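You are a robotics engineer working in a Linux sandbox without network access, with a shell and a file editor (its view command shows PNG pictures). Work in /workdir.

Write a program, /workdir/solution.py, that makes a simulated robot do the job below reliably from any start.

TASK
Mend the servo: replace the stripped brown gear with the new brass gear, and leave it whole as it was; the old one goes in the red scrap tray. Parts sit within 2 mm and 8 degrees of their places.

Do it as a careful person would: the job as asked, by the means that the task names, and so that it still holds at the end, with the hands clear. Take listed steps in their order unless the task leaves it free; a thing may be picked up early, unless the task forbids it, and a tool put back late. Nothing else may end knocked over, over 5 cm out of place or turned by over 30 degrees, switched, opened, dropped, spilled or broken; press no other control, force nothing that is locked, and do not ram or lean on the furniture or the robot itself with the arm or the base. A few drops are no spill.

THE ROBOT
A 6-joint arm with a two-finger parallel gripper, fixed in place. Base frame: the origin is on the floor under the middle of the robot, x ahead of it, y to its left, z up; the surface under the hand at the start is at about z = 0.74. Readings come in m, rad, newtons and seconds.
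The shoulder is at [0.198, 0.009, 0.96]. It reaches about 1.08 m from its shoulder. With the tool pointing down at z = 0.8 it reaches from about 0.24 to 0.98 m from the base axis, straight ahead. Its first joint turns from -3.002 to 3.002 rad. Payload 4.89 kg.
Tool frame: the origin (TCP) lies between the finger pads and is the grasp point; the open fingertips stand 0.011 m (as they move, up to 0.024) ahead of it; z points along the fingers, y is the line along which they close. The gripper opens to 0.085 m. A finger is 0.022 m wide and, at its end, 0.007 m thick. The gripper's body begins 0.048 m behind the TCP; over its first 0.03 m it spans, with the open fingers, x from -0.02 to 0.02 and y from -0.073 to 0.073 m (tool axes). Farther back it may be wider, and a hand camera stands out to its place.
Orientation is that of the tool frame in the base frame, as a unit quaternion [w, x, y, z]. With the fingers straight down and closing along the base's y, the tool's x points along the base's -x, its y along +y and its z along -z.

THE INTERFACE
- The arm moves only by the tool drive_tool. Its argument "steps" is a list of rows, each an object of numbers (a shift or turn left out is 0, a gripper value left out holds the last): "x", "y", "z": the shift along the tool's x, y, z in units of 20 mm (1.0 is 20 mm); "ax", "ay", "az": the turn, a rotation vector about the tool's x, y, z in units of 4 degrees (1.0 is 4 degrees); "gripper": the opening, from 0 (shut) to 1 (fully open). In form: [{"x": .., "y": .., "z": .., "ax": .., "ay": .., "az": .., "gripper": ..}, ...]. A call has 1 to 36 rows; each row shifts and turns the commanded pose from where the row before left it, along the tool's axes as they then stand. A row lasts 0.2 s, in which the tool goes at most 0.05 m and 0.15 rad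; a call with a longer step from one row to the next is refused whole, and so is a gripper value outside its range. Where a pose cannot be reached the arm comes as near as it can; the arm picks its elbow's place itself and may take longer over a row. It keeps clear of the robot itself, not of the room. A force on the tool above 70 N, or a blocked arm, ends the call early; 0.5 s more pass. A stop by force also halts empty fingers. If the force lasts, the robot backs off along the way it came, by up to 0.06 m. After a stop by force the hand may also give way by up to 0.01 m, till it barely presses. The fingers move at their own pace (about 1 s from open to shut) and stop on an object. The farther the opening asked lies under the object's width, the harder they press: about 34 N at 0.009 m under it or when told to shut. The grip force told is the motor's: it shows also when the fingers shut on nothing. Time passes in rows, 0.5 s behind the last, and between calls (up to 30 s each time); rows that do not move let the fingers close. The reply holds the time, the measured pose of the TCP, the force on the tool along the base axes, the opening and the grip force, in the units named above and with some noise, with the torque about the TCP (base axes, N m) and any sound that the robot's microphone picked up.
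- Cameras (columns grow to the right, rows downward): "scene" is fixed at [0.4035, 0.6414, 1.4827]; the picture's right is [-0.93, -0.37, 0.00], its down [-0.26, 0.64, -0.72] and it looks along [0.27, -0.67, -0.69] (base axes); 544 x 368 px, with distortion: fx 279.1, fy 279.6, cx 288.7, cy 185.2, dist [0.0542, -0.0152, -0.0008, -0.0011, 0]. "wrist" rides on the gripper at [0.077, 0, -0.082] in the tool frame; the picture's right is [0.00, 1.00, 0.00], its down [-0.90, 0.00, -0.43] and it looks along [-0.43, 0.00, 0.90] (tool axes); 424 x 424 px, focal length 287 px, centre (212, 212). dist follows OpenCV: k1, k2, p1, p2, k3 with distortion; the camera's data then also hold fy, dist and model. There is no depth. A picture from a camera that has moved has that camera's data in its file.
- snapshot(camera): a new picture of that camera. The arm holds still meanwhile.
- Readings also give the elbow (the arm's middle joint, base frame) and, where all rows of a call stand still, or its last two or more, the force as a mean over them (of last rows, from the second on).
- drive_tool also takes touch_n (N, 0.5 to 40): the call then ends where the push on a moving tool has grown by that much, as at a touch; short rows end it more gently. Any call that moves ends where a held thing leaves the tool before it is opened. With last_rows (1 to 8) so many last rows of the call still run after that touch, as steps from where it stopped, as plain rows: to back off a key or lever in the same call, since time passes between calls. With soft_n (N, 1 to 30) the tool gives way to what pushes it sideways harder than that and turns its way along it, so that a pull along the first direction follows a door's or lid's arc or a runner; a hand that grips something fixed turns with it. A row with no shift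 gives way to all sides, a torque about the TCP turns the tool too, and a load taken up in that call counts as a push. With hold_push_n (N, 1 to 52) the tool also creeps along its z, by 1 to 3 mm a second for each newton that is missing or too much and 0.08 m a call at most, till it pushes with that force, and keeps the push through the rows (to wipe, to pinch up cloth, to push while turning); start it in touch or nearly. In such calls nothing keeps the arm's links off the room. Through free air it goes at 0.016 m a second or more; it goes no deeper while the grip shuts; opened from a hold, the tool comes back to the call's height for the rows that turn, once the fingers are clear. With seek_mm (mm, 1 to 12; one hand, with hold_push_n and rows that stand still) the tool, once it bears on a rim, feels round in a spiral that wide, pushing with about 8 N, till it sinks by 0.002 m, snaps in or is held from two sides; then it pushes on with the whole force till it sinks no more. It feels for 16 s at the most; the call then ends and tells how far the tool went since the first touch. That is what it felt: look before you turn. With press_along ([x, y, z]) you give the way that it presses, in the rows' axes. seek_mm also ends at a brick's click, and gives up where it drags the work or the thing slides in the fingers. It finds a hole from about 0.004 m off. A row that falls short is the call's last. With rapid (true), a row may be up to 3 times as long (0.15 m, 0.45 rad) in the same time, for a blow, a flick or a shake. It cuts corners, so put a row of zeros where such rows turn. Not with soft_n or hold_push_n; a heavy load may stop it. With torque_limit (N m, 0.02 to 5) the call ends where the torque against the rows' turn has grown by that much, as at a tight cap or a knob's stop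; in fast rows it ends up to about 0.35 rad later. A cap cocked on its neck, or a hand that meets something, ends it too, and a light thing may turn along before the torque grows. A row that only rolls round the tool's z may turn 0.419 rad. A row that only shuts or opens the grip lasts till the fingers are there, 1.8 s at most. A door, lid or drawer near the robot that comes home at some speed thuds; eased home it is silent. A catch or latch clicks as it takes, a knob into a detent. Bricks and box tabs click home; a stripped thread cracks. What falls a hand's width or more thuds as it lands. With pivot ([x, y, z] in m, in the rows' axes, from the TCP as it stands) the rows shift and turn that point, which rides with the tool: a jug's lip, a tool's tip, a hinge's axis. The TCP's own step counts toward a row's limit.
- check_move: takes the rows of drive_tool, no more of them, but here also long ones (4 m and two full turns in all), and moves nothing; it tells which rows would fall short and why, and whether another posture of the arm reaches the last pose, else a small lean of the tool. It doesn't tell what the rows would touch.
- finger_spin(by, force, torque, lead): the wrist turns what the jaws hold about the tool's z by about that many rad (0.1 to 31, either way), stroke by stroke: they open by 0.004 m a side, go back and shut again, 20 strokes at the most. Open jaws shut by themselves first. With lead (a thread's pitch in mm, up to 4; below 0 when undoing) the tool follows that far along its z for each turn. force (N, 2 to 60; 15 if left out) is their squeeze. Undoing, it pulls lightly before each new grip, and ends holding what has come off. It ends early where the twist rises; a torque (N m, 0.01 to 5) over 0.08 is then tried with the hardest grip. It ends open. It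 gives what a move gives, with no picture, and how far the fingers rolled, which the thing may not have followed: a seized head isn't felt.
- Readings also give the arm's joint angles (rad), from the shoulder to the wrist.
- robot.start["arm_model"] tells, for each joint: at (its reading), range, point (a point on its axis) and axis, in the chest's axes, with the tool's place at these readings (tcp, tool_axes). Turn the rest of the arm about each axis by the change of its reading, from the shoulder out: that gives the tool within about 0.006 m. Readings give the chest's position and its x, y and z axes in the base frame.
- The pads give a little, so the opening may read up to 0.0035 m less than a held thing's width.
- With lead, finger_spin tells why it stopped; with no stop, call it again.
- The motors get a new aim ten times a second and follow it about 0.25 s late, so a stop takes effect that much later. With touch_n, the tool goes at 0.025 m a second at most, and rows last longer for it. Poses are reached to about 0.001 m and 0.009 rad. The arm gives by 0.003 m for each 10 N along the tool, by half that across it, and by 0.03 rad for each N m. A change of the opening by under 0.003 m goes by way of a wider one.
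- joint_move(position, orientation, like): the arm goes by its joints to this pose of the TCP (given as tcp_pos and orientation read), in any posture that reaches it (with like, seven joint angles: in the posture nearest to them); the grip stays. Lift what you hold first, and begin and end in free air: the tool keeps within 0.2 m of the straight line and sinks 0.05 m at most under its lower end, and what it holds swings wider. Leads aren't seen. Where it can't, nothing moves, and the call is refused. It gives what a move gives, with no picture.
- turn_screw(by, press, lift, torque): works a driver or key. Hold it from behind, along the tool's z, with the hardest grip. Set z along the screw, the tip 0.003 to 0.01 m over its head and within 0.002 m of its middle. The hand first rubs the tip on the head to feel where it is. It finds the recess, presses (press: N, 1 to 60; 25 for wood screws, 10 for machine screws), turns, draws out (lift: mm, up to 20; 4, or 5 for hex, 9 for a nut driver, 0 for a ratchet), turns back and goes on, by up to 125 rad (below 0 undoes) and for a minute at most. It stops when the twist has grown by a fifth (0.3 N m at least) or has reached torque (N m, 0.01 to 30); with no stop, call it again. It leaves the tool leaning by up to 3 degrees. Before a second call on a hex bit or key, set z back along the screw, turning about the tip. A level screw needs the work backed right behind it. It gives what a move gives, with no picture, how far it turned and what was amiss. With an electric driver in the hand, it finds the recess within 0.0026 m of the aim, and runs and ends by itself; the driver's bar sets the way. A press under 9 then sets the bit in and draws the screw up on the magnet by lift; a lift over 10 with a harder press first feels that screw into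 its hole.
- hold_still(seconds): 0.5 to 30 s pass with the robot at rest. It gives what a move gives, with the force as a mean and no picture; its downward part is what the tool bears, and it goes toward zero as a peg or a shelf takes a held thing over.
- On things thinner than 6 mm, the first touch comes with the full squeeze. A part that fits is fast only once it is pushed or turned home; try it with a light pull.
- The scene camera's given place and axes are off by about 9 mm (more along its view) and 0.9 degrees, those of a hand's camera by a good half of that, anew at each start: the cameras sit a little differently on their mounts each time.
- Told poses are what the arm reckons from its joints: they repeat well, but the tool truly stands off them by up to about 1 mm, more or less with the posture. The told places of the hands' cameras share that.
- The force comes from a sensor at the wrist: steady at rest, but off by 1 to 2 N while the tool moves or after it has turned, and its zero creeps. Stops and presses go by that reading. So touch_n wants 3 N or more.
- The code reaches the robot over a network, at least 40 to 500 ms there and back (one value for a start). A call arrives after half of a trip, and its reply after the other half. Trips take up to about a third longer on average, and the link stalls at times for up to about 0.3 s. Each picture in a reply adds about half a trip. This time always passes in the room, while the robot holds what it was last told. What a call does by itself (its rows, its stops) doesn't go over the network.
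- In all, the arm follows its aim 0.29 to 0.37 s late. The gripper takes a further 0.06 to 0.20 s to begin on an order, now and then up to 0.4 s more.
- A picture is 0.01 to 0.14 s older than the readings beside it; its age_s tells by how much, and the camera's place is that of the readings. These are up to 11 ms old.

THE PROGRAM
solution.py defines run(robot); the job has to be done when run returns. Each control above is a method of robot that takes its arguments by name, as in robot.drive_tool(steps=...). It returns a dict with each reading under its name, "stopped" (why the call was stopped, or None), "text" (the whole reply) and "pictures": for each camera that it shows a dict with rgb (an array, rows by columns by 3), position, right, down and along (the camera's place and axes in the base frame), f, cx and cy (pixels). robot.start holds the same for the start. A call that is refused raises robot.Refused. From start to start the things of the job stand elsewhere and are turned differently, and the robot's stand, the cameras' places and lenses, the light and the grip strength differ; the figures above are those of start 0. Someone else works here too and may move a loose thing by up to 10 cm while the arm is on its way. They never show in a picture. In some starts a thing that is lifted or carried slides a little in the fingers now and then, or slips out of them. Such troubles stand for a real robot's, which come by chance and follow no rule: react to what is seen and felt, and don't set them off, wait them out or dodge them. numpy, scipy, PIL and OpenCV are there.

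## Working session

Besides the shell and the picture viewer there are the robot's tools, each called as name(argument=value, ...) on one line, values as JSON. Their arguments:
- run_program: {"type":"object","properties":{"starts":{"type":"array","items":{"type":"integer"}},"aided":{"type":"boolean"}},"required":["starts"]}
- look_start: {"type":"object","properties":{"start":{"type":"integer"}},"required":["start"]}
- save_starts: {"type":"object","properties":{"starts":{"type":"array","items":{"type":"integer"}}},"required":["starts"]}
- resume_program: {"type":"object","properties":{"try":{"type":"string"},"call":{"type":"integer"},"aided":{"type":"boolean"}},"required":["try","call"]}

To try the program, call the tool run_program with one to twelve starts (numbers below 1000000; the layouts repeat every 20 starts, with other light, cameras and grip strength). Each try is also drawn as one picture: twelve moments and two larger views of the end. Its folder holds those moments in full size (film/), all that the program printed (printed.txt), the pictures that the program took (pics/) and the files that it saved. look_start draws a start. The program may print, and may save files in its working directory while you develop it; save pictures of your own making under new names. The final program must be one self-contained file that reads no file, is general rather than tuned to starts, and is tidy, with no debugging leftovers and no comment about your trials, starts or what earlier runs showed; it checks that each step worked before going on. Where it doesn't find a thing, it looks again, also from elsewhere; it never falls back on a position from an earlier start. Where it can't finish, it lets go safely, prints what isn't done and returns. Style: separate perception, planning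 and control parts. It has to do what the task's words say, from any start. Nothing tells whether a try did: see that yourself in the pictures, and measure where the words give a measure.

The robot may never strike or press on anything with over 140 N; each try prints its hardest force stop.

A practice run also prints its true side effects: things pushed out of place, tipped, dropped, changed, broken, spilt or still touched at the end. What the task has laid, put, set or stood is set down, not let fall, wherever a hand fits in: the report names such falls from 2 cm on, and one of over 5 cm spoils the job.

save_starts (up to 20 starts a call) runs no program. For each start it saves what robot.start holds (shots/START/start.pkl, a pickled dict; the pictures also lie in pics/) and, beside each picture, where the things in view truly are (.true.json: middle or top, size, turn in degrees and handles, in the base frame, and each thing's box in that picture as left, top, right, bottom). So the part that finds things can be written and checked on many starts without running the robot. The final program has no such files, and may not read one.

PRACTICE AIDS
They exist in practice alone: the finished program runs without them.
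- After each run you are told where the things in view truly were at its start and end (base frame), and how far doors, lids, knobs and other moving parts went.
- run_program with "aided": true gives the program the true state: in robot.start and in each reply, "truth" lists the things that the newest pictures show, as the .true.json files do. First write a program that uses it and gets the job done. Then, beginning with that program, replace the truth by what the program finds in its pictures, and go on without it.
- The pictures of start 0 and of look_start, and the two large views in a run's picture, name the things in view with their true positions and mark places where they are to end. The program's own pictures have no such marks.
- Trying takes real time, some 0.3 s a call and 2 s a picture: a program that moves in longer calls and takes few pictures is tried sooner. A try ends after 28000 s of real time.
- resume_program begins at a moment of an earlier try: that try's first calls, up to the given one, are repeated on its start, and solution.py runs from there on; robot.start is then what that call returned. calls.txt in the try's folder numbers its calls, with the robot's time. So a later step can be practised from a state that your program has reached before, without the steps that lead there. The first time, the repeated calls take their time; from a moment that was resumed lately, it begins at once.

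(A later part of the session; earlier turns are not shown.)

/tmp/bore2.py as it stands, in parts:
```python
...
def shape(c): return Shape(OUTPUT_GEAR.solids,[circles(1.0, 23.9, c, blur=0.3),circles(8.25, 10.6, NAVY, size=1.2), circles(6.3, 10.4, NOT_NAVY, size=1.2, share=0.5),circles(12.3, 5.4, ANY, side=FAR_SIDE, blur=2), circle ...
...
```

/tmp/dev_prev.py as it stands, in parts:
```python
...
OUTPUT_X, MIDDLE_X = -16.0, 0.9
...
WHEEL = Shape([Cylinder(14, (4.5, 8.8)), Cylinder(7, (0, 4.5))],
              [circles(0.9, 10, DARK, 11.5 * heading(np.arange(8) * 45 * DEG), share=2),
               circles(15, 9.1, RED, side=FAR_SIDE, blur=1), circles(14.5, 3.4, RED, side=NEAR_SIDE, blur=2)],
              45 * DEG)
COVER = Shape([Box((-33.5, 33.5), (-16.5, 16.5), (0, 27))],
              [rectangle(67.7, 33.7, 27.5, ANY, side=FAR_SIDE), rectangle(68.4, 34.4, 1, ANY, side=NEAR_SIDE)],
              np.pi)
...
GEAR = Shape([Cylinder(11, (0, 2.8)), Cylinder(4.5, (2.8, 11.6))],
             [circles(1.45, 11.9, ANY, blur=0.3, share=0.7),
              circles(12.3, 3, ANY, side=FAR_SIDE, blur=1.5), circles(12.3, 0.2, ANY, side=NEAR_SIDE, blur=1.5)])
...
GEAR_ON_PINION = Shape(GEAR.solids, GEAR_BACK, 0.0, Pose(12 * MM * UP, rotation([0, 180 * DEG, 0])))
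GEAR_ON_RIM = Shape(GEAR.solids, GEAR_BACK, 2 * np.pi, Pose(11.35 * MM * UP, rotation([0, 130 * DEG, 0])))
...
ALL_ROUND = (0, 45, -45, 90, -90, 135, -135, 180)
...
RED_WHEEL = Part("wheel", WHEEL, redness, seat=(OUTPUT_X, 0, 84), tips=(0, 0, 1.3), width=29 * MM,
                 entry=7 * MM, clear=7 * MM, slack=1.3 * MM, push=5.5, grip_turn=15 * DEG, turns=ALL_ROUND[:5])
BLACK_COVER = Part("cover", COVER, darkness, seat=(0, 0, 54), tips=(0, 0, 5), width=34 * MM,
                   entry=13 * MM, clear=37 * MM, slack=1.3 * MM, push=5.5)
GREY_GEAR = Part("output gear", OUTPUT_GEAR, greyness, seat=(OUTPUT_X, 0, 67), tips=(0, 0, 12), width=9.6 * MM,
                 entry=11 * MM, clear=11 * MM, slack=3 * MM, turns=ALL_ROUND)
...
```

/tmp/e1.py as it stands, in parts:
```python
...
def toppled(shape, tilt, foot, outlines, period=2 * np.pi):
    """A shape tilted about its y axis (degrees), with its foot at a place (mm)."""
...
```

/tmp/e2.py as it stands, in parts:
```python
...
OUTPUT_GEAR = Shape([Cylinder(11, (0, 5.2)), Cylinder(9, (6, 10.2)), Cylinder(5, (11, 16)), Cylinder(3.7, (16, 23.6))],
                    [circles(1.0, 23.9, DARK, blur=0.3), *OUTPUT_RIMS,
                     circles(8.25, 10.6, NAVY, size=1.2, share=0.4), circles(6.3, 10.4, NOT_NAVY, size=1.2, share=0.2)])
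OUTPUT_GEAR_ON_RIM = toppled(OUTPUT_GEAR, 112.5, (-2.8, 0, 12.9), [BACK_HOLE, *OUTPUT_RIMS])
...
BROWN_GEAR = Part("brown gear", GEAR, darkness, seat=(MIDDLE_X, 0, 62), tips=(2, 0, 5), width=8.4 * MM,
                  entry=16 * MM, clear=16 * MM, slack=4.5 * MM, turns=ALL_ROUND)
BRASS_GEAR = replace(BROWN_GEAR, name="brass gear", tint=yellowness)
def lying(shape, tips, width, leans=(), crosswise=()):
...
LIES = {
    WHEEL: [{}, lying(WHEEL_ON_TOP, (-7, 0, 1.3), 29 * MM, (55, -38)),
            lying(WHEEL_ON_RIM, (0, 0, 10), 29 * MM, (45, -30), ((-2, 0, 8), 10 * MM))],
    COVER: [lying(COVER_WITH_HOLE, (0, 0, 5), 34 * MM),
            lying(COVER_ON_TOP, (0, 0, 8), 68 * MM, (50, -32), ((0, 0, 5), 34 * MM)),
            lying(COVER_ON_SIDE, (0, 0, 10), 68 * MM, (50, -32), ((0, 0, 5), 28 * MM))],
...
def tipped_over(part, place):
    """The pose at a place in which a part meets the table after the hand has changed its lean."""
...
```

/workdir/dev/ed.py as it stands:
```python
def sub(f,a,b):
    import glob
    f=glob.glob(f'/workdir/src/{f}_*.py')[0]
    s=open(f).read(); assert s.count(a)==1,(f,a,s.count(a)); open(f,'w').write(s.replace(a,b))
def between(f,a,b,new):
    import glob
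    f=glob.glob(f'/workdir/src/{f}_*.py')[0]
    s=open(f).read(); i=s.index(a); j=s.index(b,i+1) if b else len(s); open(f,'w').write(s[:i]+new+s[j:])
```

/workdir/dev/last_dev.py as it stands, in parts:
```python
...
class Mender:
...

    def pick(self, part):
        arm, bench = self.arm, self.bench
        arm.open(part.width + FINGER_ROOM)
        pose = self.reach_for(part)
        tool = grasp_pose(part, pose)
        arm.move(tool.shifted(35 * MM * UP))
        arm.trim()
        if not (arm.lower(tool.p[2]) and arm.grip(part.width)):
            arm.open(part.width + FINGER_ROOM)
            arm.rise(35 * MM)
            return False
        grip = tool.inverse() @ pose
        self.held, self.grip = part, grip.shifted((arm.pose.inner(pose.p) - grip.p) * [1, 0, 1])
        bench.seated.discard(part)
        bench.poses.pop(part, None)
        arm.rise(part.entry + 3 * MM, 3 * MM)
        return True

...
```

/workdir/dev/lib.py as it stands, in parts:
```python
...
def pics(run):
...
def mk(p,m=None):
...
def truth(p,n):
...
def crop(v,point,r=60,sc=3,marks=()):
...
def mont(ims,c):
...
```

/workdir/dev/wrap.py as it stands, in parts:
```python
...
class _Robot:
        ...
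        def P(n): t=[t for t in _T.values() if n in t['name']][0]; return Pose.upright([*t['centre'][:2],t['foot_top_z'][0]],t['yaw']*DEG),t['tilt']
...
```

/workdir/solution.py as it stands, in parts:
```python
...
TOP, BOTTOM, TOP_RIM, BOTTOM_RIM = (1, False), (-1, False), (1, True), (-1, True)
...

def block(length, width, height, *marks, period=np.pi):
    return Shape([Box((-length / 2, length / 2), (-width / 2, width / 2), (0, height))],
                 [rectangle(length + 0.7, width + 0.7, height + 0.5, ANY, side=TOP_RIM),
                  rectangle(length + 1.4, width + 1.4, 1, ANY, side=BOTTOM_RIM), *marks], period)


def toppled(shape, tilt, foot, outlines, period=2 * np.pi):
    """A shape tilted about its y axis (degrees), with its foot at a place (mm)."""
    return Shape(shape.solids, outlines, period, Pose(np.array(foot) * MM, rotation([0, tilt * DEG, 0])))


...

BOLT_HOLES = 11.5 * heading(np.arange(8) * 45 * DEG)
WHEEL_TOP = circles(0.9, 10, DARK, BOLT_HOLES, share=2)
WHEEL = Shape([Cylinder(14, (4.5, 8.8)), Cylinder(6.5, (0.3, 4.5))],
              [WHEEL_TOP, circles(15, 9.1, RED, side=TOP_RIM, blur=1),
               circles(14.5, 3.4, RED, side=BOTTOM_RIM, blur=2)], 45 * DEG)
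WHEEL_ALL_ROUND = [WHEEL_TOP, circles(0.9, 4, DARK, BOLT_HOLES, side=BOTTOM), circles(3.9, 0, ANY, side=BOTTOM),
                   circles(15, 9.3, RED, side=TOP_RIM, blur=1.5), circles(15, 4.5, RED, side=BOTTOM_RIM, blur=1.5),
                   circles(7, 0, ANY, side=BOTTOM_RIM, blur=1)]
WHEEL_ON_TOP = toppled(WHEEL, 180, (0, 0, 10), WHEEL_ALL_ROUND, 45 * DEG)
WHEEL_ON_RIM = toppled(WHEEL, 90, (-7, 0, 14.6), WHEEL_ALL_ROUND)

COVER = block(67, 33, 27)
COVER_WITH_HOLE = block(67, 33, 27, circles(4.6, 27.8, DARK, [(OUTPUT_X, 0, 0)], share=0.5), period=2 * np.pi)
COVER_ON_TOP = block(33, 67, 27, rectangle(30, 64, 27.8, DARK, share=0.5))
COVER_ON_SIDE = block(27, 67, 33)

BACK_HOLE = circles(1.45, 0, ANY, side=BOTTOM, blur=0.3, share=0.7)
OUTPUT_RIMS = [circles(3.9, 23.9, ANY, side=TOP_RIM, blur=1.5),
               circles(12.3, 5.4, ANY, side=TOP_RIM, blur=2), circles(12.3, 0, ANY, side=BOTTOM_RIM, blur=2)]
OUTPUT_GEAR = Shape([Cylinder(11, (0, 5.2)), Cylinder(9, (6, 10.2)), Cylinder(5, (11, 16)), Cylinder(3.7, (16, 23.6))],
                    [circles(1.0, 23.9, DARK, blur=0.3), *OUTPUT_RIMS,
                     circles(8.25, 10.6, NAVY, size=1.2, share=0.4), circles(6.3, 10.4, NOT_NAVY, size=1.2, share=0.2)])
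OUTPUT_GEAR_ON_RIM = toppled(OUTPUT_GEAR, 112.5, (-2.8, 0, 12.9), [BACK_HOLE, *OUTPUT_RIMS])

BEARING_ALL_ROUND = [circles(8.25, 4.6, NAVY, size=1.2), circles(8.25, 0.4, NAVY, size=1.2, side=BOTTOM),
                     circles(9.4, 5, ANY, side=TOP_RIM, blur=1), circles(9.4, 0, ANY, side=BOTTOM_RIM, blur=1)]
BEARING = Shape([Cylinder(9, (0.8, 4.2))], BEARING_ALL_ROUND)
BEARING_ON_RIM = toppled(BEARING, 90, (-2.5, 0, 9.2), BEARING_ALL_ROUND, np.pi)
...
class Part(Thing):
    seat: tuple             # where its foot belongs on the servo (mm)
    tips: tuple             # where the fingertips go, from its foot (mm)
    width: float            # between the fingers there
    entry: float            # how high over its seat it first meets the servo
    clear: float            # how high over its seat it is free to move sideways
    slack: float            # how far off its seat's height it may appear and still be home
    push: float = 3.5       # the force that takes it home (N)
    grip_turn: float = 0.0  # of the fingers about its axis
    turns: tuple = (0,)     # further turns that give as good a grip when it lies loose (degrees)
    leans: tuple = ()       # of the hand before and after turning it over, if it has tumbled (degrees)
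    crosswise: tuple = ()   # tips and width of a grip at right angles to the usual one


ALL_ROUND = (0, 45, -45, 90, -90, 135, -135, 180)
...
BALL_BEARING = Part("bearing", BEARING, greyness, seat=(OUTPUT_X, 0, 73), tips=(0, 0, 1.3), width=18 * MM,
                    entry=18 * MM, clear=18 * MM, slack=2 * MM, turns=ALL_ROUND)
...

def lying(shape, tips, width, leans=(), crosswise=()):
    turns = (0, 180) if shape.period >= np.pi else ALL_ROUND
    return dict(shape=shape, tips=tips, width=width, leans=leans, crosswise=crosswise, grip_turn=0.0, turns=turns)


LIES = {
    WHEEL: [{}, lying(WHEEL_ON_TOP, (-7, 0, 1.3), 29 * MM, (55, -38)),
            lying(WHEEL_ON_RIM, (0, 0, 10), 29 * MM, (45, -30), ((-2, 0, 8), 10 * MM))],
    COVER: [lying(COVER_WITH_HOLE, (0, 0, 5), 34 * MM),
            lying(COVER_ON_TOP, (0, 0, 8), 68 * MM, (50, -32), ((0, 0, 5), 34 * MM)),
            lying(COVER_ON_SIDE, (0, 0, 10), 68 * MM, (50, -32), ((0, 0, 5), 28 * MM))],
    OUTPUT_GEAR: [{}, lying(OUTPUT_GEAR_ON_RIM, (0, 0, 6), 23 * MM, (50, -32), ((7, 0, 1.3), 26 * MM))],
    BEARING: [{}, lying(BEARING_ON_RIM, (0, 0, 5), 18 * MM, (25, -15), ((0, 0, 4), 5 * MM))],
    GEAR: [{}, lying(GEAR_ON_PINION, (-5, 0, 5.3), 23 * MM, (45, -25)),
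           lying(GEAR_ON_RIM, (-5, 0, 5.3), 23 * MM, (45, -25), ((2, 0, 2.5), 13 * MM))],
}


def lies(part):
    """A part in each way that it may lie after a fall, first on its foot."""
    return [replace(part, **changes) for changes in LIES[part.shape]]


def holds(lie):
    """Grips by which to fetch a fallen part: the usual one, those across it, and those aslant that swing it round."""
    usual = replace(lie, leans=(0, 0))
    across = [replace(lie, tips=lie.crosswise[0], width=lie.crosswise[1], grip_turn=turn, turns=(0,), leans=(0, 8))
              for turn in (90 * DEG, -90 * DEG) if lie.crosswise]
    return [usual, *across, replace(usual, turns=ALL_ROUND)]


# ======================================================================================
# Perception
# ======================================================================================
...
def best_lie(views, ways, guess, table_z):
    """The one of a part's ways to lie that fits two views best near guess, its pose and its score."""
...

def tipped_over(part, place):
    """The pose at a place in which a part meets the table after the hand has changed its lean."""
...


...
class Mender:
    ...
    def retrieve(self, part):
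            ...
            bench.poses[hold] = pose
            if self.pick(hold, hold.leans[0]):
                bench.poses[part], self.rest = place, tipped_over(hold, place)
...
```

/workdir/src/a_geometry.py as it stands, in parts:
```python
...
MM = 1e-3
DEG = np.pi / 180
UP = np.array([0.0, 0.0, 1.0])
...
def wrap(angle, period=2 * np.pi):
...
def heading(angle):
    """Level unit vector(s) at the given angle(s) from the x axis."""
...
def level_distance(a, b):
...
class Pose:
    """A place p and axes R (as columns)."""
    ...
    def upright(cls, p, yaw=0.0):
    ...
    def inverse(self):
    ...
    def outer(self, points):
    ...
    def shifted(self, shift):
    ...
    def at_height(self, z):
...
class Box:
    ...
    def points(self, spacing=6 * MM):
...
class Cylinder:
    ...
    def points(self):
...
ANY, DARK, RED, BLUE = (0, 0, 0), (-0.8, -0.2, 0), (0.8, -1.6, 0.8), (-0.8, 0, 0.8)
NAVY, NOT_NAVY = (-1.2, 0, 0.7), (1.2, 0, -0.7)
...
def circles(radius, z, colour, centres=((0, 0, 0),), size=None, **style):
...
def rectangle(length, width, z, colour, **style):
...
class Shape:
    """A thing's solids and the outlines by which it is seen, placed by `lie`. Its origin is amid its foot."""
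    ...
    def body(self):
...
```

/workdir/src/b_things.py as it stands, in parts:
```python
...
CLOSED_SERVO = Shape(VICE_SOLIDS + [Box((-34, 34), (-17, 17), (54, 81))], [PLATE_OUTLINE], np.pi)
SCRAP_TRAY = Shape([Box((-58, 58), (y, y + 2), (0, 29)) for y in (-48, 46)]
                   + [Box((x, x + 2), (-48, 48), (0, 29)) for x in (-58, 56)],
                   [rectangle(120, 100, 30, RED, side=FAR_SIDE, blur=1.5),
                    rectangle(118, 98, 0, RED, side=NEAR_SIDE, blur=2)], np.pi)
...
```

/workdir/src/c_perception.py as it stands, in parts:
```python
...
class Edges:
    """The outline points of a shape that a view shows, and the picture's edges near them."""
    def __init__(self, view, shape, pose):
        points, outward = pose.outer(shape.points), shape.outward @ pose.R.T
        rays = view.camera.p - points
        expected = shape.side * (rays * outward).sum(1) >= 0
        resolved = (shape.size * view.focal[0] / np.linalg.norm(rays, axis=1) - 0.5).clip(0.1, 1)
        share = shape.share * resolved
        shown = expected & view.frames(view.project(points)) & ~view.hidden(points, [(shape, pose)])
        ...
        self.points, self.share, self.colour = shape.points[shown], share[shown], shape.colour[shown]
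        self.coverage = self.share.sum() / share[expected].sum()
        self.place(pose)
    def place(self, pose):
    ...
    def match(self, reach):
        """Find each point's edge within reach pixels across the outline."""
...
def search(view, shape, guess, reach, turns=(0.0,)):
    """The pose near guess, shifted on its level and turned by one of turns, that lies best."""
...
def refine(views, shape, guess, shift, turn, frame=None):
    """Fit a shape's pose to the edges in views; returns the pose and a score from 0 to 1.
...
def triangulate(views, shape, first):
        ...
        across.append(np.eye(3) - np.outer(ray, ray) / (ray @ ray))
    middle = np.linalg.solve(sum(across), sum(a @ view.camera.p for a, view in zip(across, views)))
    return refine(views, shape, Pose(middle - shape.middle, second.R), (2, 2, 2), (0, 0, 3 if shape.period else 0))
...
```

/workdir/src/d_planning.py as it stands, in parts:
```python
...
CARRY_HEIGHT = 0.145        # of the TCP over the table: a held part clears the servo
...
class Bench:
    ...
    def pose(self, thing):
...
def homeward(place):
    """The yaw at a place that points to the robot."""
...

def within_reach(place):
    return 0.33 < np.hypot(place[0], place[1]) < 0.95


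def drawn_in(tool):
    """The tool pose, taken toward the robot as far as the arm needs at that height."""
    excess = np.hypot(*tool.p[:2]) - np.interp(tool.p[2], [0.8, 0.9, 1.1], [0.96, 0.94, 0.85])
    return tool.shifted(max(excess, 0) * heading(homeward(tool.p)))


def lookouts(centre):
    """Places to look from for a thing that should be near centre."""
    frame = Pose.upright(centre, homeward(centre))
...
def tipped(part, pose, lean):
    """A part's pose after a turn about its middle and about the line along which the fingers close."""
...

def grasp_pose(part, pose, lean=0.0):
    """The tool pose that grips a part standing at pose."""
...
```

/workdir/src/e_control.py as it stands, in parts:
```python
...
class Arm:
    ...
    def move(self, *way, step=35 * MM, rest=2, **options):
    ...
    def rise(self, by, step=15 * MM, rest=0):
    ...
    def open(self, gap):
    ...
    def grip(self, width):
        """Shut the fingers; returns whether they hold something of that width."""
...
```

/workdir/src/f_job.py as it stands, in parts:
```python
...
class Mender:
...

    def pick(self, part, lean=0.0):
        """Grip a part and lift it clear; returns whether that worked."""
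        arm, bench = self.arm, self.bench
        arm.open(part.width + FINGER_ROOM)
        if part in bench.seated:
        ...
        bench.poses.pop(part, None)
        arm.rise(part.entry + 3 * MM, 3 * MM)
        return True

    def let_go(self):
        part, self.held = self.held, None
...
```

```bash
cd /workdir; S='s/  */ /g'; f=runs/082_start2/log.txt; grep -B22 "= pick(cover) -> False" $f | sed "$S" | sed 's/((OPEN.*))//' | cut -c1-190; cat > dev/lie.py <<'E'
import re,glob,sys
for f in sorted(glob.glob(f'/workdir/runs/{sys.argv[1]}*/log.txt')):
    R=[]; print(f.split('/')[-2])
    for l in open(f):
        t=l.strip()
        if t.startswith('pic'): R=[]
        if t.startswith('= refine'): m=re.search(r'\) (\w+) .*-> \(\[\S+ \S+ (\S+)\]@(\S+)/.*, (\S+)\)',t); R.append((m[1],f'{float(m[4]):.2f}/{float(m[2])-740:+.0f}'))
        if t.startswith('= best_lie'): print('  ',' '.join(f'{a[0][-6:]} {a[1]} {b[1]} |' for a,b in zip(R[::2],R[1::2])))
E
python dev/lie.py 082 | grep -v "EARING 0.[0-5]"
```

```text
 = refine (view148, view147) COVER_ON_SIDE [523.81 -210.17 734.77]@-21.8/0.0 -> ([524.10 -210.29 733.43]@-21.7/0.0, 0.8506)
 = best_lie((view147, view148), (cover, cover, cover), [523.51 -209.62 735.33]@-21.7/0.0, 0.7396) -> (cover, [521.36 -209.19 739.39]@68.2/0.0, 0.7677)
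 = find_astray(cover) -> (cover, [521.36 -209.19 739.39]@68.2/0.0)
= retrieve(cover) -> None
> is_fitted(cover)
= is_fitted(cover) -> False
> fit(cover)
 > pick(cover)
 1491.6 n2 [524.5 -209.6 885.0]@-151.8/0.3 F[-2.6 -0.7 0.2] g46.1 
 > locate(cover)
 1493.8 n7 [521.5 -208.8 884.9]@-171.3/0.3 F[-1.5 -0.6 -0.1] g46.1 
 pic 149
 = recognise(view149, COVER, [521.36 -209.19 739.39]@68.2/0.0, 0.0250, 0.4189) -> ([521.28 -209.06 739.39]@68.3/0.0, 0.9274)
 1497.9 n15 [521.6 -208.7 803.6]@-111.3/0.4 F[-2.6 -1.2 -0.6] g46.1 |gear [585 -190 754]@89.0/0
 pic 150
 = recognise(view150, COVER, [521.28 -209.06 739.39]@68.3/0.0, 0.0080, 0.4189) -> ([532.41 -204.36 739.39]@91.7/0.0, 0.1670)
 = refine (view149, view150) COVER [525.59 -208.55 743.24]@91.7/0.0 -> ([526.75 -209.71 745.51]@91.9/0.0, 0.0914)
 1499.8 n4 [521.9 -209.0 885.7]@-111.3/0.4 F[-2.7 -0.8 -1.0] g46.1 
 1502.8 n11 [521.9 -209.0 884.9]@-66.6/0.4 F[-3.4 -1.4 -0.3] g46.1 
 pic 151
 = recognise(view151, COVER, [521.36 -209.19 739.39]@68.2/0.0, 0.0250, 0.4189) -> ([543.34 -194.15 739.39]@89.1/0.0, 0.2507)
 = locate(cover) -> None
 = pick(cover) -> False
082_start0
   T_GEAR 0.47/+6 0.49/+7 | ON_RIM 0.84/-1 0.84/+0 |
   T_GEAR 0.54/+1 0.54/+1 | ON_RIM 0.87/-3 0.86/-3 |
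   T_GEAR 0.49/+10 0.51/+2 | ON_RIM 0.88/-1 0.89/-1 |
   T_GEAR 0.65/+1 0.43/+4 | ON_RIM 0.55/-6 0.52/+8 |
   T_GEAR 0.48/+5 0.47/+4 | ON_RIM 0.60/+4 0.51/-3 |
   T_GEAR 0.43/-0 0.72/+1 | ON_RIM 0.47/-7 0.43/+7 |
   EARING 0.89/+2 0.89/+1 | ON_RIM 0.57/-3 0.53/-3 |
   H_HOLE 0.60/+1 0.56/-7 | ON_TOP 0.70/-0 0.68/-1 | N_SIDE 0.62/-9 0.61/-9 |
   H_HOLE 0.60/+0 0.60/+0 | ON_TOP 0.70/-1 0.70/-1 | N_SIDE 0.59/-5 0.59/-5 |
   H_HOLE 0.52/-2 0.26/+6 | ON_TOP 0.48/-3 0.39/+1 | N_SIDE 0.82/+0 0.83/+0 |
   H_HOLE 0.74/+0 0.74/+0 | ON_TOP 0.41/+5 0.54/+1 | N_SIDE 0.62/+3 0.61/+3 |
   H_HOLE 0.76/+0 0.76/+0 | ON_TOP 0.56/+1 0.56/+1 | N_SIDE 0.78/-6 0.78/-6 |
   WHEEL 0.96/-4 0.96/-4 | ON_TOP 0.86/+0 0.86/+0 | ON_RIM 0.43/-12 0.55/-13 |
   WHEEL 0.95/-4 0.96/-4 | ON_TOP 0.83/+0 0.83/+0 | ON_RIM 0.38/-16 0.26/+5 |
   WHEEL 0.32/+11 0.32/-8 | ON_TOP 0.38/+7 0.42/+4 | ON_RIM 0.60/+1 0.66/-1 |
   WHEEL 0.96/+0 0.96/+0 | ON_TOP 0.66/+4 0.66/+4 | ON_RIM 0.36/-12 0.46/-4 |
082_start1
   T_GEAR 0.65/-0 0.65/-0 | ON_RIM 0.35/+5 0.55/+8 |
   T_GEAR 0.54/-6 0.54/-6 | ON_RIM 0.46/-6 0.46/-7 |
   T_GEAR 0.49/-5 0.49/-5 | ON_RIM 0.41/-6 0.56/-8 |
   T_GEAR 0.68/+0 0.67/+0 | ON_RIM 0.42/+0 0.30/+4 |
   EARING 0.92/+0 0.92/+1 | ON_RIM 0.43/-0 0.36/-11 |
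   H_HOLE 0.35/+5 0.35/+5 | ON_TOP 0.32/+6 0.32/+6 | N_SIDE 0.88/+0 0.88/+0 |
   H_HOLE 0.39/+4 0.49/-2 | ON_TOP 0.51/-1 0.51/-1 | N_SIDE 0.76/-0 0.76/-0 |
   H_HOLE 0.45/-4 0.49/-4 | ON_TOP 0.54/-1 0.55/-1 | N_SIDE 0.55/-10 0.55/-10 |
   H_HOLE 0.69/+0 0.66/+0 | ON_TOP 0.83/-0 0.83/-0 | N_SIDE 0.63/-4 0.55/-5 |
   H_HOLE 0.41/-4 0.54/+0 | ON_TOP 0.58/-1 0.63/+1 | N_SIDE 0.60/-12 0.55/+2 |
   H_HOLE 0.70/+0 0.36/-4 | ON_TOP 0.80/-1 0.80/-1 | N_SIDE 0.45/-9 0.74/-6 |
   H_HOLE 0.46/-2 0.33/+11 | ON_TOP 0.41/+0 0.40/+0 | N_SIDE 0.76/+0 0.77/-0 |
   H_HOLE 0.75/+0 0.75/+0 | ON_TOP 0.43/+4 0.47/+0 | N_SIDE 0.60/+2 0.61/+2 |
   WHEEL 0.93/-4 0.93/-4 | ON_TOP 0.78/-0 0.78/-0 | ON_RIM 0.37/-14 0.56/-11 |
   WHEEL 0.87/-4 0.86/-4 | ON_TOP 0.77/+0 0.77/+0 | ON_RIM 0.35/-16 0.48/-7 |
   WHEEL 0.24/+5 0.27/-9 | ON_TOP 0.37/-10 0.37/-8 | ON_RIM 0.58/+0 0.62/-1 |
   WHEEL 0.21/-11 0.18/-12 | ON_TOP 0.39/-4 0.35/-6 | ON_RIM 0.79/-1 0.79/-1 |
   WHEEL 0.88/+0 0.88/+0 | ON_TOP 0.61/+4 0.62/+4 | ON_RIM 0.30/-12 0.37/-9 |
082_start2
   GEAR 0.93/-0 0.93/-0 | PINION 0.74/-8 0.75/-9 | ON_RIM 0.61/-17 0.59/-14 |
   T_GEAR 0.56/-4 0.46/+1 | ON_RIM 0.65/-2 0.89/-2 |
   T_GEAR 0.51/+0 0.52/+1 | ON_RIM 0.76/-3 0.77/-3 |
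   T_GEAR 0.70/-1 0.38/-2 | ON_RIM 0.41/+6 0.46/-2 |
   EARING 0.91/-0 0.91/-0 | ON_RIM 0.47/-0 0.38/-12 |
   H_HOLE 0.36/+6 0.36/+5 | ON_TOP 0.26/+12 0.39/+6 | N_SIDE 0.87/-0 0.87/-0 |
   H_HOLE 0.20/+6 0.47/-2 | ON_TOP 0.52/-2 0.42/+0 | N_SIDE 0.83/-0 0.84/-0 |
   H_HOLE 0.43/-7 0.36/-3 | ON_TOP 0.71/-1 0.70/-1 | N_SIDE 0.49/-5 0.50/-5 |
   H_HOLE 0.47/-2 0.30/+15 | ON_TOP 0.39/+0 0.39/-0 | N_SIDE 0.83/-1 0.83/-1 |
   H_HOLE 0.81/-0 0.81/-0 | ON_TOP 0.53/+0 0.53/+0 | N_SIDE 0.57/+1 0.57/+2 |
   H_HOLE 0.77/-1 0.77/-1 | ON_TOP 0.57/-0 0.57/-0 | N_SIDE 0.85/-7 0.85/-7 |
   H_HOLE 0.79/-1 0.79/-1 | ON_TOP 0.59/-1 0.58/-0 | N_SIDE 0.59/-7 0.60/-7 |
   WHEEL 0.96/-5 0.96/-5 | ON_TOP 0.84/-1 0.83/-1 | ON_RIM 0.34/+10 0.37/-14 |
   WHEEL 0.97/-5 0.97/-5 | ON_TOP 0.85/-1 0.85/-1 | ON_RIM 0.56/-12 0.54/-10 |
   WHEEL 0.28/+6 0.29/+6 | ON_TOP 0.34/-10 0.36/-11 | ON_RIM 0.60/-1 0.61/-2 |
   WHEEL 0.19/-5 0.17/-6 | ON_TOP 0.38/-4 0.38/-4 | ON_RIM 0.65/-0 0.66/-0 |
   WHEEL 0.97/-1 0.97/-1 | ON_TOP 0.65/+3 0.65/+3 | ON_RIM 0.48/-6 0.48/-6 |
082_start3
   T_GEAR 0.40/-1 0.40/-0 | ON_RIM 0.82/-1 0.82/-1 |
   T_GEAR 0.38/-4 0.46/+1 | ON_RIM 0.86/-4 0.85/-4 |
   T_GEAR 0.46/-1 0.54/-10 | ON_RIM 0.85/-2 0.85/-2 |
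   T_GEAR 0.26/-20 0.24/-20 | ON_RIM 0.44/+4 0.13/-2 |
   T_GEAR 0.50/-8 0.37/+1 | ON_RIM 0.50/-7 0.52/-5 |
   T_GEAR 0.69/-0 0.42/+3 | ON_RIM 0.52/+8 0.44/+7 |
```

```bash
cd /workdir; cat > /tmp/e3.py <<'E'
exec(open('/workdir/dev/ed.py').read())
sub('c','self.coverage = self.share.sum() / share[expected].sum()','self.coverage = self.share.sum() / share[expected].sum() if shown.any() else 0.0')
sub('c','middle = np.linalg.solve(sum(across), sum(a @ view.camera.p for a, view in zip(across, views)))','middle = np.linalg.pinv(sum(across)) @ sum(a @ view.camera.p for a, view in zip(across, views))')
between('d','def within_reach','def lookouts','''def within_reach(place):
    return 0.34 < np.hypot(place[0], place[1]) < 0.95


def in_range(tool):
    """The tool pose, taken toward the robot or away from its body as far as the arm needs at that height."""
    radius = np.hypot(*tool.p[:2])
    near, far = (np.interp(tool.p[2], [0.8, 0.9, 1.1], limits) for limits in ([0.33, 0.33, 0.45], [0.96, 0.94, 0.85]))
    return tool.shifted((radius - np.clip(radius, near, far)) * heading(homeward(tool.p)))


''')
import glob
for f in glob.glob('/workdir/src/[ef]_*'):
    s=open(f).read().replace('drawn_in','in_range'); open(f,'w').write(s)
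sub('b','''    crosswise: tuple = ()   # tips and width of a grip at right angles to the usual one
''','''    crosswise: tuple = ()   # tips and width of a grip at right angles to the usual one
    carry_tip: float = 0.0  # how far it is tipped while it is fetched, so that it lands safely and whole (degrees)
''')
between('b','def lying','LIES = ','''def lying(shape, tips, width, leans=(), **more):
    turns = (0, 180) if shape.period >= np.pi else ALL_ROUND
    return dict(shape=shape, tips=tips, width=width, leans=leans, grip_turn=0.0, turns=turns, **more)


''')
between('b','LIES = ',None,'''LIES = {
    WHEEL: [{}, lying(WHEEL_ON_TOP, (-7, 0, 1.3), 29 * MM, (55, -38)),
            lying(WHEEL_ON_RIM, (0, 0, 10), 29 * MM, (45, -30), crosswise=((-2, 0, 8), 10 * MM))],
    COVER: [lying(COVER_WITH_HOLE, (0, 0, 5), 34 * MM),
            lying(COVER_ON_TOP, (0, 0, 8), 68 * MM, (50, -32), crosswise=((0, 0, 5), 34 * MM)),
            lying(COVER_ON_SIDE, (0, 0, 10), 68 * MM, (50, -32), crosswise=((0, 0, 5), 28 * MM))],
    OUTPUT_GEAR: [{}, lying(OUTPUT_GEAR_ON_RIM, (0, 0, 6), 23 * MM, (50, -32), crosswise=((7, 0, 1.3), 26 * MM),
                            carry_tip=-28)],
    BEARING: [{}, lying(BEARING_ON_RIM, (0, 0, 5), 18 * MM, (25, -15), crosswise=((0, 0, 4), 5 * MM))],
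    GEAR: [{}, lying(GEAR_ON_PINION, (-5, 0, 5.3), 23 * MM, (45, -25)),
           lying(GEAR_ON_RIM, (-5, 0, 5.3), 23 * MM, (45, -25), crosswise=((2, 0, 2.5), 13 * MM), carry_tip=8)],
}


def lies(part):
    """A part in each way that it may lie after a fall, first on its foot."""
    return [replace(part, **changes) for changes in LIES[part.shape]]


def holds(lie):
    """Grips by which to fetch a fallen part: the usual one, those across it, and those aslant that swing it round."""
    usual = replace(lie, leans=(0, lie.carry_tip))
    across = [replace(usual, tips=lie.crosswise[0], width=lie.crosswise[1], grip_turn=turn, turns=(0,))
              for turn in (90 * DEG, -90 * DEG) if lie.crosswise]
    return [usual, *across, replace(usual, turns=ALL_ROUND)]


''')
between('d','def tipped_over','def grasp_pose','''def tipped_over(part, pose):
    """A part's pose after the hand has changed its lean, with its lowest point as high as before."""
    after = tipped(part, pose, part.leans[1] - part.leans[0])
    return after.shifted((pose.p[2] - after.outer(part.shape.body())[:, 2].min()) * UP)


''')
sub('f','''    def pick(self, part, lean=0.0):
        """Grip a part and lift it clear; returns whether that worked."""
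        arm, bench = self.arm, self.bench
''','''    def pick(self, part):
        """Grip a part and lift it clear, tipping a tumbled one on the way up; returns whether that worked."""
        arm, bench, lean = self.arm, self.bench, part.leans[0] if part.leans else 0
''')
sub('f','''        arm.rise(part.entry + 3 * MM, 3 * MM)
        return True

    def let_go''','''        if part.leans:
            tool = tipped_over(part, tool @ self.grip) @ self.grip.inverse()
            arm.move(tool.at_height(bench.table_z + CARRY_HEIGHT), step=25 * MM, rest=0)
        else:
            arm.rise(part.entry + 3 * MM, 3 * MM)
        return True

    def let_go''')
sub('f','self.pick(hold, hold.leans[0])','self.pick(hold)')
E
python /tmp/e3.py; cat > dev/tumbled.py <<'E'
# usage: tumbled.py parts runs... : the choice among lies, done again on recorded close pairs
exec(open('/workdir/dev/lib.py').read())
import os
if os.path.exists('/tmp/over.py'): exec(open('/tmp/over.py').read())
from multiprocessing import Pool
N={'wheel':RED_WHEEL,'cover':BLACK_COVER,'output':GREY_GEAR,'bearing':BALL_BEARING,'brass':BRASS_GEAR,'brown':BROWN_GEAR}
def sname(s): return [k for k,x in globals().items() if x is s][0]
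def one(r):
    out=[]; P=pics(r); I=[i for i,p in enumerate(P) if p['tag'] in('find_astray','find_fallen')]
    for i in I[::2]:
        V=None
        for n in sys.argv[1].split(','):
            t=[t for t in P[i]['truth'] if n in t['name']]
            if not t: continue
            t=t[0]; V=V or [mk(P[i]),mk(P[i+1])]
            if level_distance(t['centre'],V[0].tool.p)>.02 or t['centre'][2]>.765 or (n=='bearing' and t['tilt'] not in range(80,100) and t['centre'][2]>.746): continue
            W=lies(N[n]); k=0 if t['tilt']<20 or (n=='bearing' and t['tilt']>160) else 1 if t['tilt']>160 or len(W)==2 else 2
            z=P[i]['table_z']; g=Pose.upright([*V[0].tool.p[:2],z],1.); F=[best_lie(V,[w],g,z) for w in W]
            po=F[k][1]; rival=max(f[2] for j,f in enumerate(F) if j!=k)
            dy=wrap(po.yaw-t['yaw']*DEG)/DEG if n=='cover' and k==0 else 0
            rr=80 if n=='cover' else 30
            out.append((sname(W[k].shape),F[k][2],rival,(po.p[2]-z)/MM,dy,r[:3]+r[9:]+f':{i}',[crop(v,po.outer(W[k].shape.middle),rr,110/rr,[(W[k].shape,po)]) for v in V]))
    return out
R=[r.split('/')[-2] for a in sys.argv[2:] for r in sorted(glob.glob(f'/workdir/runs/{a}*/log.txt'))]
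with Pool(2) as pool: O=sum(pool.map(one,R,1),[])
ims=[]
for k in sorted({o[0] for o in O}):
    L=sorted([o for o in O if o[0]==k],key=lambda o:o[1]); a=np.array([o[1:5] for o in L])
    print(k,len(a),'score',np.percentile(a[:,0],[0,15,50]),'margin',np.percentile(a[:,0]-a[:,1],[0,15,50]),'z',np.percentile(a[:,2],[0,50,100]),'yaw',np.abs(a[:,3]).max().round(),[o[5] for o in L[:3]])
    for o in L[:3]: ims+=[cv2.resize(i,(220,220)) for i in o[6]]
mont(ims,6)
E
time python dev/tumbled.py wheel,output,cover 082
```

```text
COVER_ON_SIDE 7 score [0.76 0.77 0.83] margin [0.24 0.28 0.32] z [-0.21  0.22  0.53] yaw 0.0 ['0821:159', '0821:202', '0820:132']
COVER_ON_TOP 7 score [0.56 0.58 0.71] margin [0.04 0.1  0.11] z [-0.74 -0.42  0.26] yaw 0.0 ['0821:171', '0821:191', '0820:125']
COVER_WITH_HOLE 6 score [0.74 0.75 0.77] margin [0.12 0.13 0.2 ] z [-0.63  0.22  0.66] yaw 1.0 ['0820:139', '0821:209', '0820:146']
OUTPUT_GEAR 8 score [0.37 0.45 0.65] margin [-0.09  0.03  0.12] z [-0.24  0.6   4.01] yaw 0.0 ['0823:74', '0820:79', '0820:70']
OUTPUT_GEAR_ON_RIM 8 score [0.   0.04 0.83] margin [-0.56 -0.47  0.34] z [-2.98 -1.52 -0.27] yaw 0.0 ['0820:55', '0823:55', '0822:67']
WHEEL 3 score [0.88 0.91 0.96] margin [0.27 0.28 0.3 ] z [-0.21  0.03  0.79] yaw 0.0 ['0821:261', '0820:189', '0822:207']
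WHEEL_ON_RIM 5 score [0.61 0.61 0.66] margin [0.21 0.23 0.28] z [-1.32 -0.39  0.34] yaw 0.0 ['0822:191', '0821:245', '0822:200']
WHEEL_ON_TOP 6 score [0.77 0.78 0.84] margin [0.77 0.78 0.84] z [-0.34 -0.07  0.42] yaw 0.0 ['0821:238', '0821:230', '0820:175']
real	1m33.657s
user	2m24.822s
sys	0m0.561s
```

View /workdir/dev/v.png

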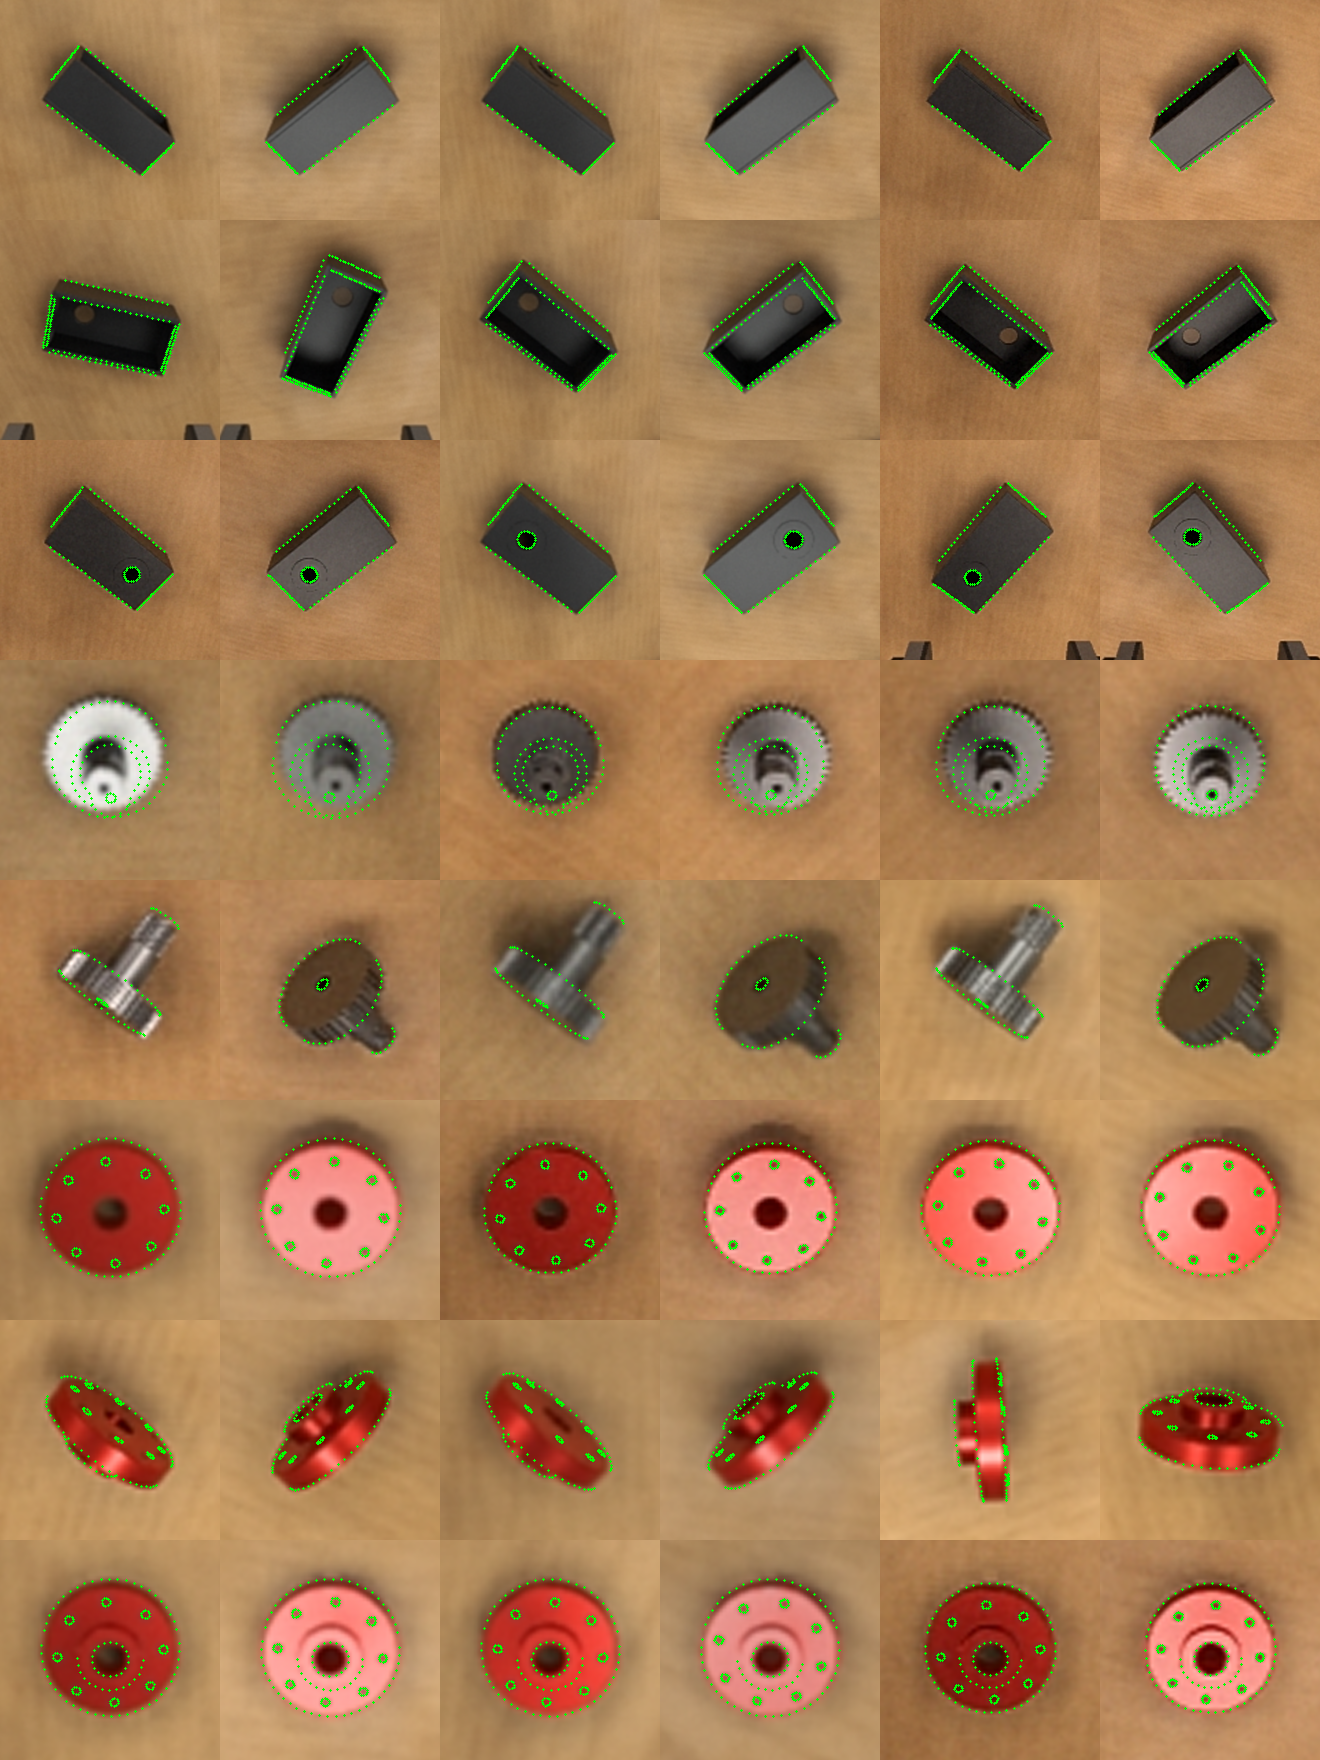

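```bash
cd /workdir; cat > /tmp/e4.py <<'E'
exec(open('/workdir/dev/ed.py').read())
sub('c','''        rays = view.camera.p - points
        facing = shape.face * (rays @ (pose @ shape.lie).R[:, 2])
''','''        rays = view.camera.p - points
        distance = np.linalg.norm(rays, axis=1) + 1e-9
        facing = shape.face * (rays @ (pose @ shape.lie).R[:, 2]) / distance
''')
sub('c','''resolved = (shape.size * view.focal[0] / np.linalg.norm(rays, axis=1) - 0.5).clip(0.1, 1)''','''resolved = (shape.size * np.where(shape.is_rim, 1, facing) * view.focal[0] / distance - 0.4).clip(0.1, 1)''')
between('a','def block(','def toppled','''def walls(length, width, height):
    x, y = length / 2, width / 2
    return ([Box((-x, x), (side * y, side * (y - 2)), (0, height)) for side in (-1, 1)]
            + [Box((side * x, side * (x - 2)), (-y, y), (0, height)) for side in (-1, 1)])


def block(length, width, height, mark=None, hollow=False):
    solid = Box((-length / 2, length / 2), (-width / 2, width / 2), (0, height))
    outlines = [rectangle(length + 0.7, width + 0.7, height + 0.5, ANY, side=TOP_RIM),
                rectangle(length + 1.4, width + 1.4, 1, ANY, side=BOTTOM_RIM)] + ([mark] if mark else [])
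    return Shape(walls(length, width, height) if hollow else [solid], outlines, 2 * np.pi if mark else np.pi)


''')
sub('b','''Shape([Box((-58, 58), (y, y + 2), (0, 29)) for y in (-48, 46)]
                   + [Box((x, x + 2), (-48, 48), (0, 29)) for x in (-58, 56)],
''','''Shape(walls(116, 96, 29),
''')
between('b','BOLT_HOLES','BEARING_ALL_ROUND','''BOLT_HOLES = 11.5 * heading(np.arange(8) * 45 * DEG)
WHEEL = Shape([Cylinder(14, (4.5, 8.8)), Cylinder(6.5, (0.3, 4.5))],
              [circles(0.9, 10, DARK, BOLT_HOLES, share=2),
               circles(15, 9.1, RED, side=TOP_RIM, blur=1), circles(14.5, 3.4, RED, side=BOTTOM_RIM, blur=2)],
              45 * DEG)
WHEEL_BACK = [circles(3.9, 0, DARK, side=BOTTOM, share=0.4),
              circles(15, 9.6, RED, side=TOP_RIM, blur=1.5), circles(15, 4.3, RED, side=BOTTOM_RIM, blur=1.5)]
WHEEL_ON_TOP = toppled(WHEEL, 180, (0, 0, 10), WHEEL_BACK + [circles(0.9, 4, DARK, BOLT_HOLES, side=BOTTOM)], 45 * DEG)
WHEEL_ON_RIM = toppled(WHEEL, 90, (-7, 0, 14.6), WHEEL_BACK + [circles(7, 0, ANY, side=BOTTOM_RIM, blur=1)])

COVER = block(67, 33, 27)
COVER_WITH_HOLE = block(67, 33, 27, circles(4.6, 27.8, DARK, [(OUTPUT_X, 0, 0)], share=0.5))
COVER_ON_TOP = block(33, 67, 27, circles(4.8, 1, ANY, [(0, OUTPUT_X, 0)], blur=1, share=0.7), hollow=True)
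COVER_ON_SIDE = block(27, 67, 33)

BACK_HOLE = circles(1.45, 0, ANY, side=BOTTOM, blur=0.3, share=0.7)
OUTPUT_RIMS = [circles(3.8, 23.5, ANY, side=TOP_RIM, blur=1.5),
               circles(11.9, 5.7, ANY, side=TOP_RIM, blur=2), circles(11.9, 0, ANY, side=BOTTOM_RIM, blur=2)]
OUTPUT_GEAR = Shape([Cylinder(11, (0, 5.2)), Cylinder(9, (6, 10.2)), Cylinder(5, (11, 16)), Cylinder(3.6, (16, 23.4))],
                    [circles(1.0, 23.9, DARK, blur=0.3), *OUTPUT_RIMS,
                     circles(8.25, 10.6, NAVY, size=1.2, share=0.25),
                     circles(6.3, 10.4, NOT_NAVY, size=1.2, share=0.1)])
OUTPUT_GEAR_ON_RIM = toppled(OUTPUT_GEAR, 112.5, (-2.8, 0, 12.9), [BACK_HOLE, *OUTPUT_RIMS])

''')
E
python /tmp/e4.py; python dev/tumbled.py wheel,output,cover 082; python dev/again.py OUTPUT_GEAR 065 045 052 058
```

```text
COVER_ON_SIDE 7 score [0.76 0.77 0.83] margin [0.27 0.27 0.33] z [-0.21  0.22  0.53] yaw 0.0 ['0821:159', '0821:202', '0820:132']
COVER_ON_TOP 7 score [0.72 0.79 0.84] margin [0.2  0.22 0.25] z [0.11 0.34 0.56] yaw 0.0 ['0821:171', '0821:191', '0820:116']
COVER_WITH_HOLE 6 score [0.74 0.75 0.77] margin [0.12 0.13 0.3 ] z [-0.63  0.22  0.66] yaw 1.0 ['0820:139', '0821:209', '0820:146']
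OUTPUT_GEAR 8 score [0.38 0.44 0.46] margin [-0.08 -0.07  0.24] z [-0.16  1.77  9.82] yaw 0.0 ['0823:74', '0820:70', '0820:66']
OUTPUT_GEAR_ON_RIM 8 score [0.   0.03 0.87] margin [-0.57 -0.5   0.32] z [-2.96 -1.37  0.89] yaw 0.0 ['0820:55', '0823:55', '0822:67']
WHEEL 3 score [0.88 0.91 0.96] margin [0.1  0.1  0.12] z [-0.21  0.03  0.79] yaw 0.0 ['0821:261', '0820:189', '0822:207']
WHEEL_ON_RIM 5 score [0.86 0.87 0.88] margin [0.56 0.59 0.62] z [-0.84 -0.77 -0.3 ] yaw 0.0 ['0821:245', '0820:182', '0821:254']
WHEEL_ON_TOP 6 score [0.85 0.88 0.92] margin [0.44 0.45 0.67] z [-0.3  -0.06  0.41] yaw 0.0 ['0821:238', '0821:230', '0822:176']
held 24 old [0.85 0.87 0.93] new [0.89 0.9  0.95] shift [-0.04  0.04  0.06] [0.16 0.2  0.31] ('045_start788168', '42')
loose 38 old [0.8  0.85 0.9 ] new [0.76 0.8  0.84] shift [-0.01  0.01  0.04] [0.02 0.02 0.09] ('065_start830000', '37')
seated 17 old [0.86 0.87 0.89] new [0.82 0.83 0.87] shift [-0.01 -0.    0.03] [0.03 0.02 0.06] ('058_start12', '214')
```

```bash
cd /workdir; cat > /tmp/c4.py <<'E'
exec(open('/workdir/dev/lib.py').read())
ims=[]
for r,i in (('082_start3',74),('082_start3',75),('082_start0',70),('082_start0',71),('082_start0',66),('082_start0',67),('082_start0',79),('082_start0',80)):
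    p=pics(r)[i]; v=mk(p); T=truth(p,'output').at_height(p['table_z']); g=Pose.upright([*v.tool.p[:2],p['table_z']],1.)
    s=search(v,OUTPUT_GEAR,g,15*MM); a,sa=refine([v],OUTPUT_GEAR,s,(7,7,4),(0,0,0)); b,sb=refine([v],OUTPUT_GEAR,T,(3,3,0),(0,0,0))
    e=Edges(v,OUTPUT_GEAR,b); e.match(2); sz=np.round(np.hypot(*e.points.T[:2])/MM,1)+np.round(e.points[:,2]/MM)*100
    print(r,i,(s.p-T.p)/MM,(a.p-T.p)/MM,round(sa,2),(b.p-T.p)/MM,round(sb,2),[(float(k),round(float(e.strength[sz==k].mean()),1),round(float(e.offsets[sz==k].mean()),1)) for k in np.unique(sz)])
    ims+=[crop(v,T.p+.012*UP,24,5),crop(v,T.p+.012*UP,24,5,[(OUTPUT_GEAR,a)])]
mont(ims,4)
E
python /tmp/c4.py
```

```text
082_start3 74 [-0.77  0.37  0.  ] [-0.95  1.26 -2.91] 0.75 [-1.02  0.07  0.  ] 0.75 [(11.9, 1.0, -0.8), (611.9, 1.0, 0.4), (1006.3, 0.0, 1.5), (1108.2, 0.4, -1.7), (2401.0, 1.0, -0.0), (2403.8, 0.8, 1.0)]
082_start3 75 [-0.39  0.38  0.  ] [-3.35  0.42 -1.2 ] 0.4 [-2.96  0.49  0.  ] 0.4 [(11.9, 1.0, 0.6), (611.9, 0.7, -1.4), (1006.3, 0.2, -0.6), (1108.2, 0.8, -0.1), (2401.0, 0.6, 0.3), (2403.8, 0.6, -0.4)]
082_start0 70 [-0.58 -0.53  0.  ] [ 0.42 -3.16 -1.48] 0.48 [ 0.4  -2.59  0.  ] 0.47 [(11.9, 1.0, 0.9), (611.9, 0.9, -0.9), (1006.3, 0.4, -0.1), (1108.2, 0.8, -0.2), (2401.0, 0.7, 0.1), (2403.8, 0.9, 0.5)]
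082_start0 71 [-0.57 -0.43  0.  ] [ 0.78  0.83 -3.31] 0.76 [ 0.15 -0.24  0.  ] 0.76 [(11.9, 1.0, -1.1), (611.9, 1.0, -0.0), (1006.3, 0.2, 0.3), (1108.2, 0.6, -0.6), (2401.0, 1.0, 0.0), (2403.8, 0.9, 0.8)]
082_start0 66 [-0.23 -0.46  0.  ] [ 0.45 -1.83  1.03] 0.54 [ 0.48 -2.14  0.  ] 0.55 [(11.9, 1.0, 1.6), (611.9, 1.0, -0.9), (1006.3, 0.4, -0.8), (1108.2, 0.8, 0.8), (2401.0, 0.9, 1.2), (2403.8, 1.0, -0.2)]
082_start0 67 [ 0.65 -0.09  0.  ] [ 1.86 -0.18 -4.07] 0.73 [ 0.24 -0.33  0.  ] 0.73 [(11.9, 1.0, -1.1), (611.9, 1.0, 0.3), (1006.3, 0.0, 1.3), (1108.2, 0.5, -2.0), (2401.0, 1.0, -0.0), (2403.8, 0.9, 1.3)]
082_start0 79 [-0.28  0.19  0.  ] [ 0.03 -0.12  1.3 ] 0.82 [-0.36 -0.45  0.  ] 0.83 [(11.9, 1.0, 0.5), (611.9, 1.0, 0.1), (1006.3, 0.3, -0.6), (1108.2, 0.7, 1.1), (2401.0, 1.0, 0.0), (2403.8, 1.0, 0.7)]
082_start0 80 [-0.49 -0.69  0.  ] [-0.   -3.27 -0.91] 0.45 [ 0.06 -0.68  0.  ] 0.75 [(11.9, 1.0, -0.1), (611.9, 1.0, -0.2), (1006.3, 0.2, -0.0), (1108.2, 0.7, 0.1), (2401.0, 1.0, 0.0), (2403.8, 0.8, 0.4)]
```

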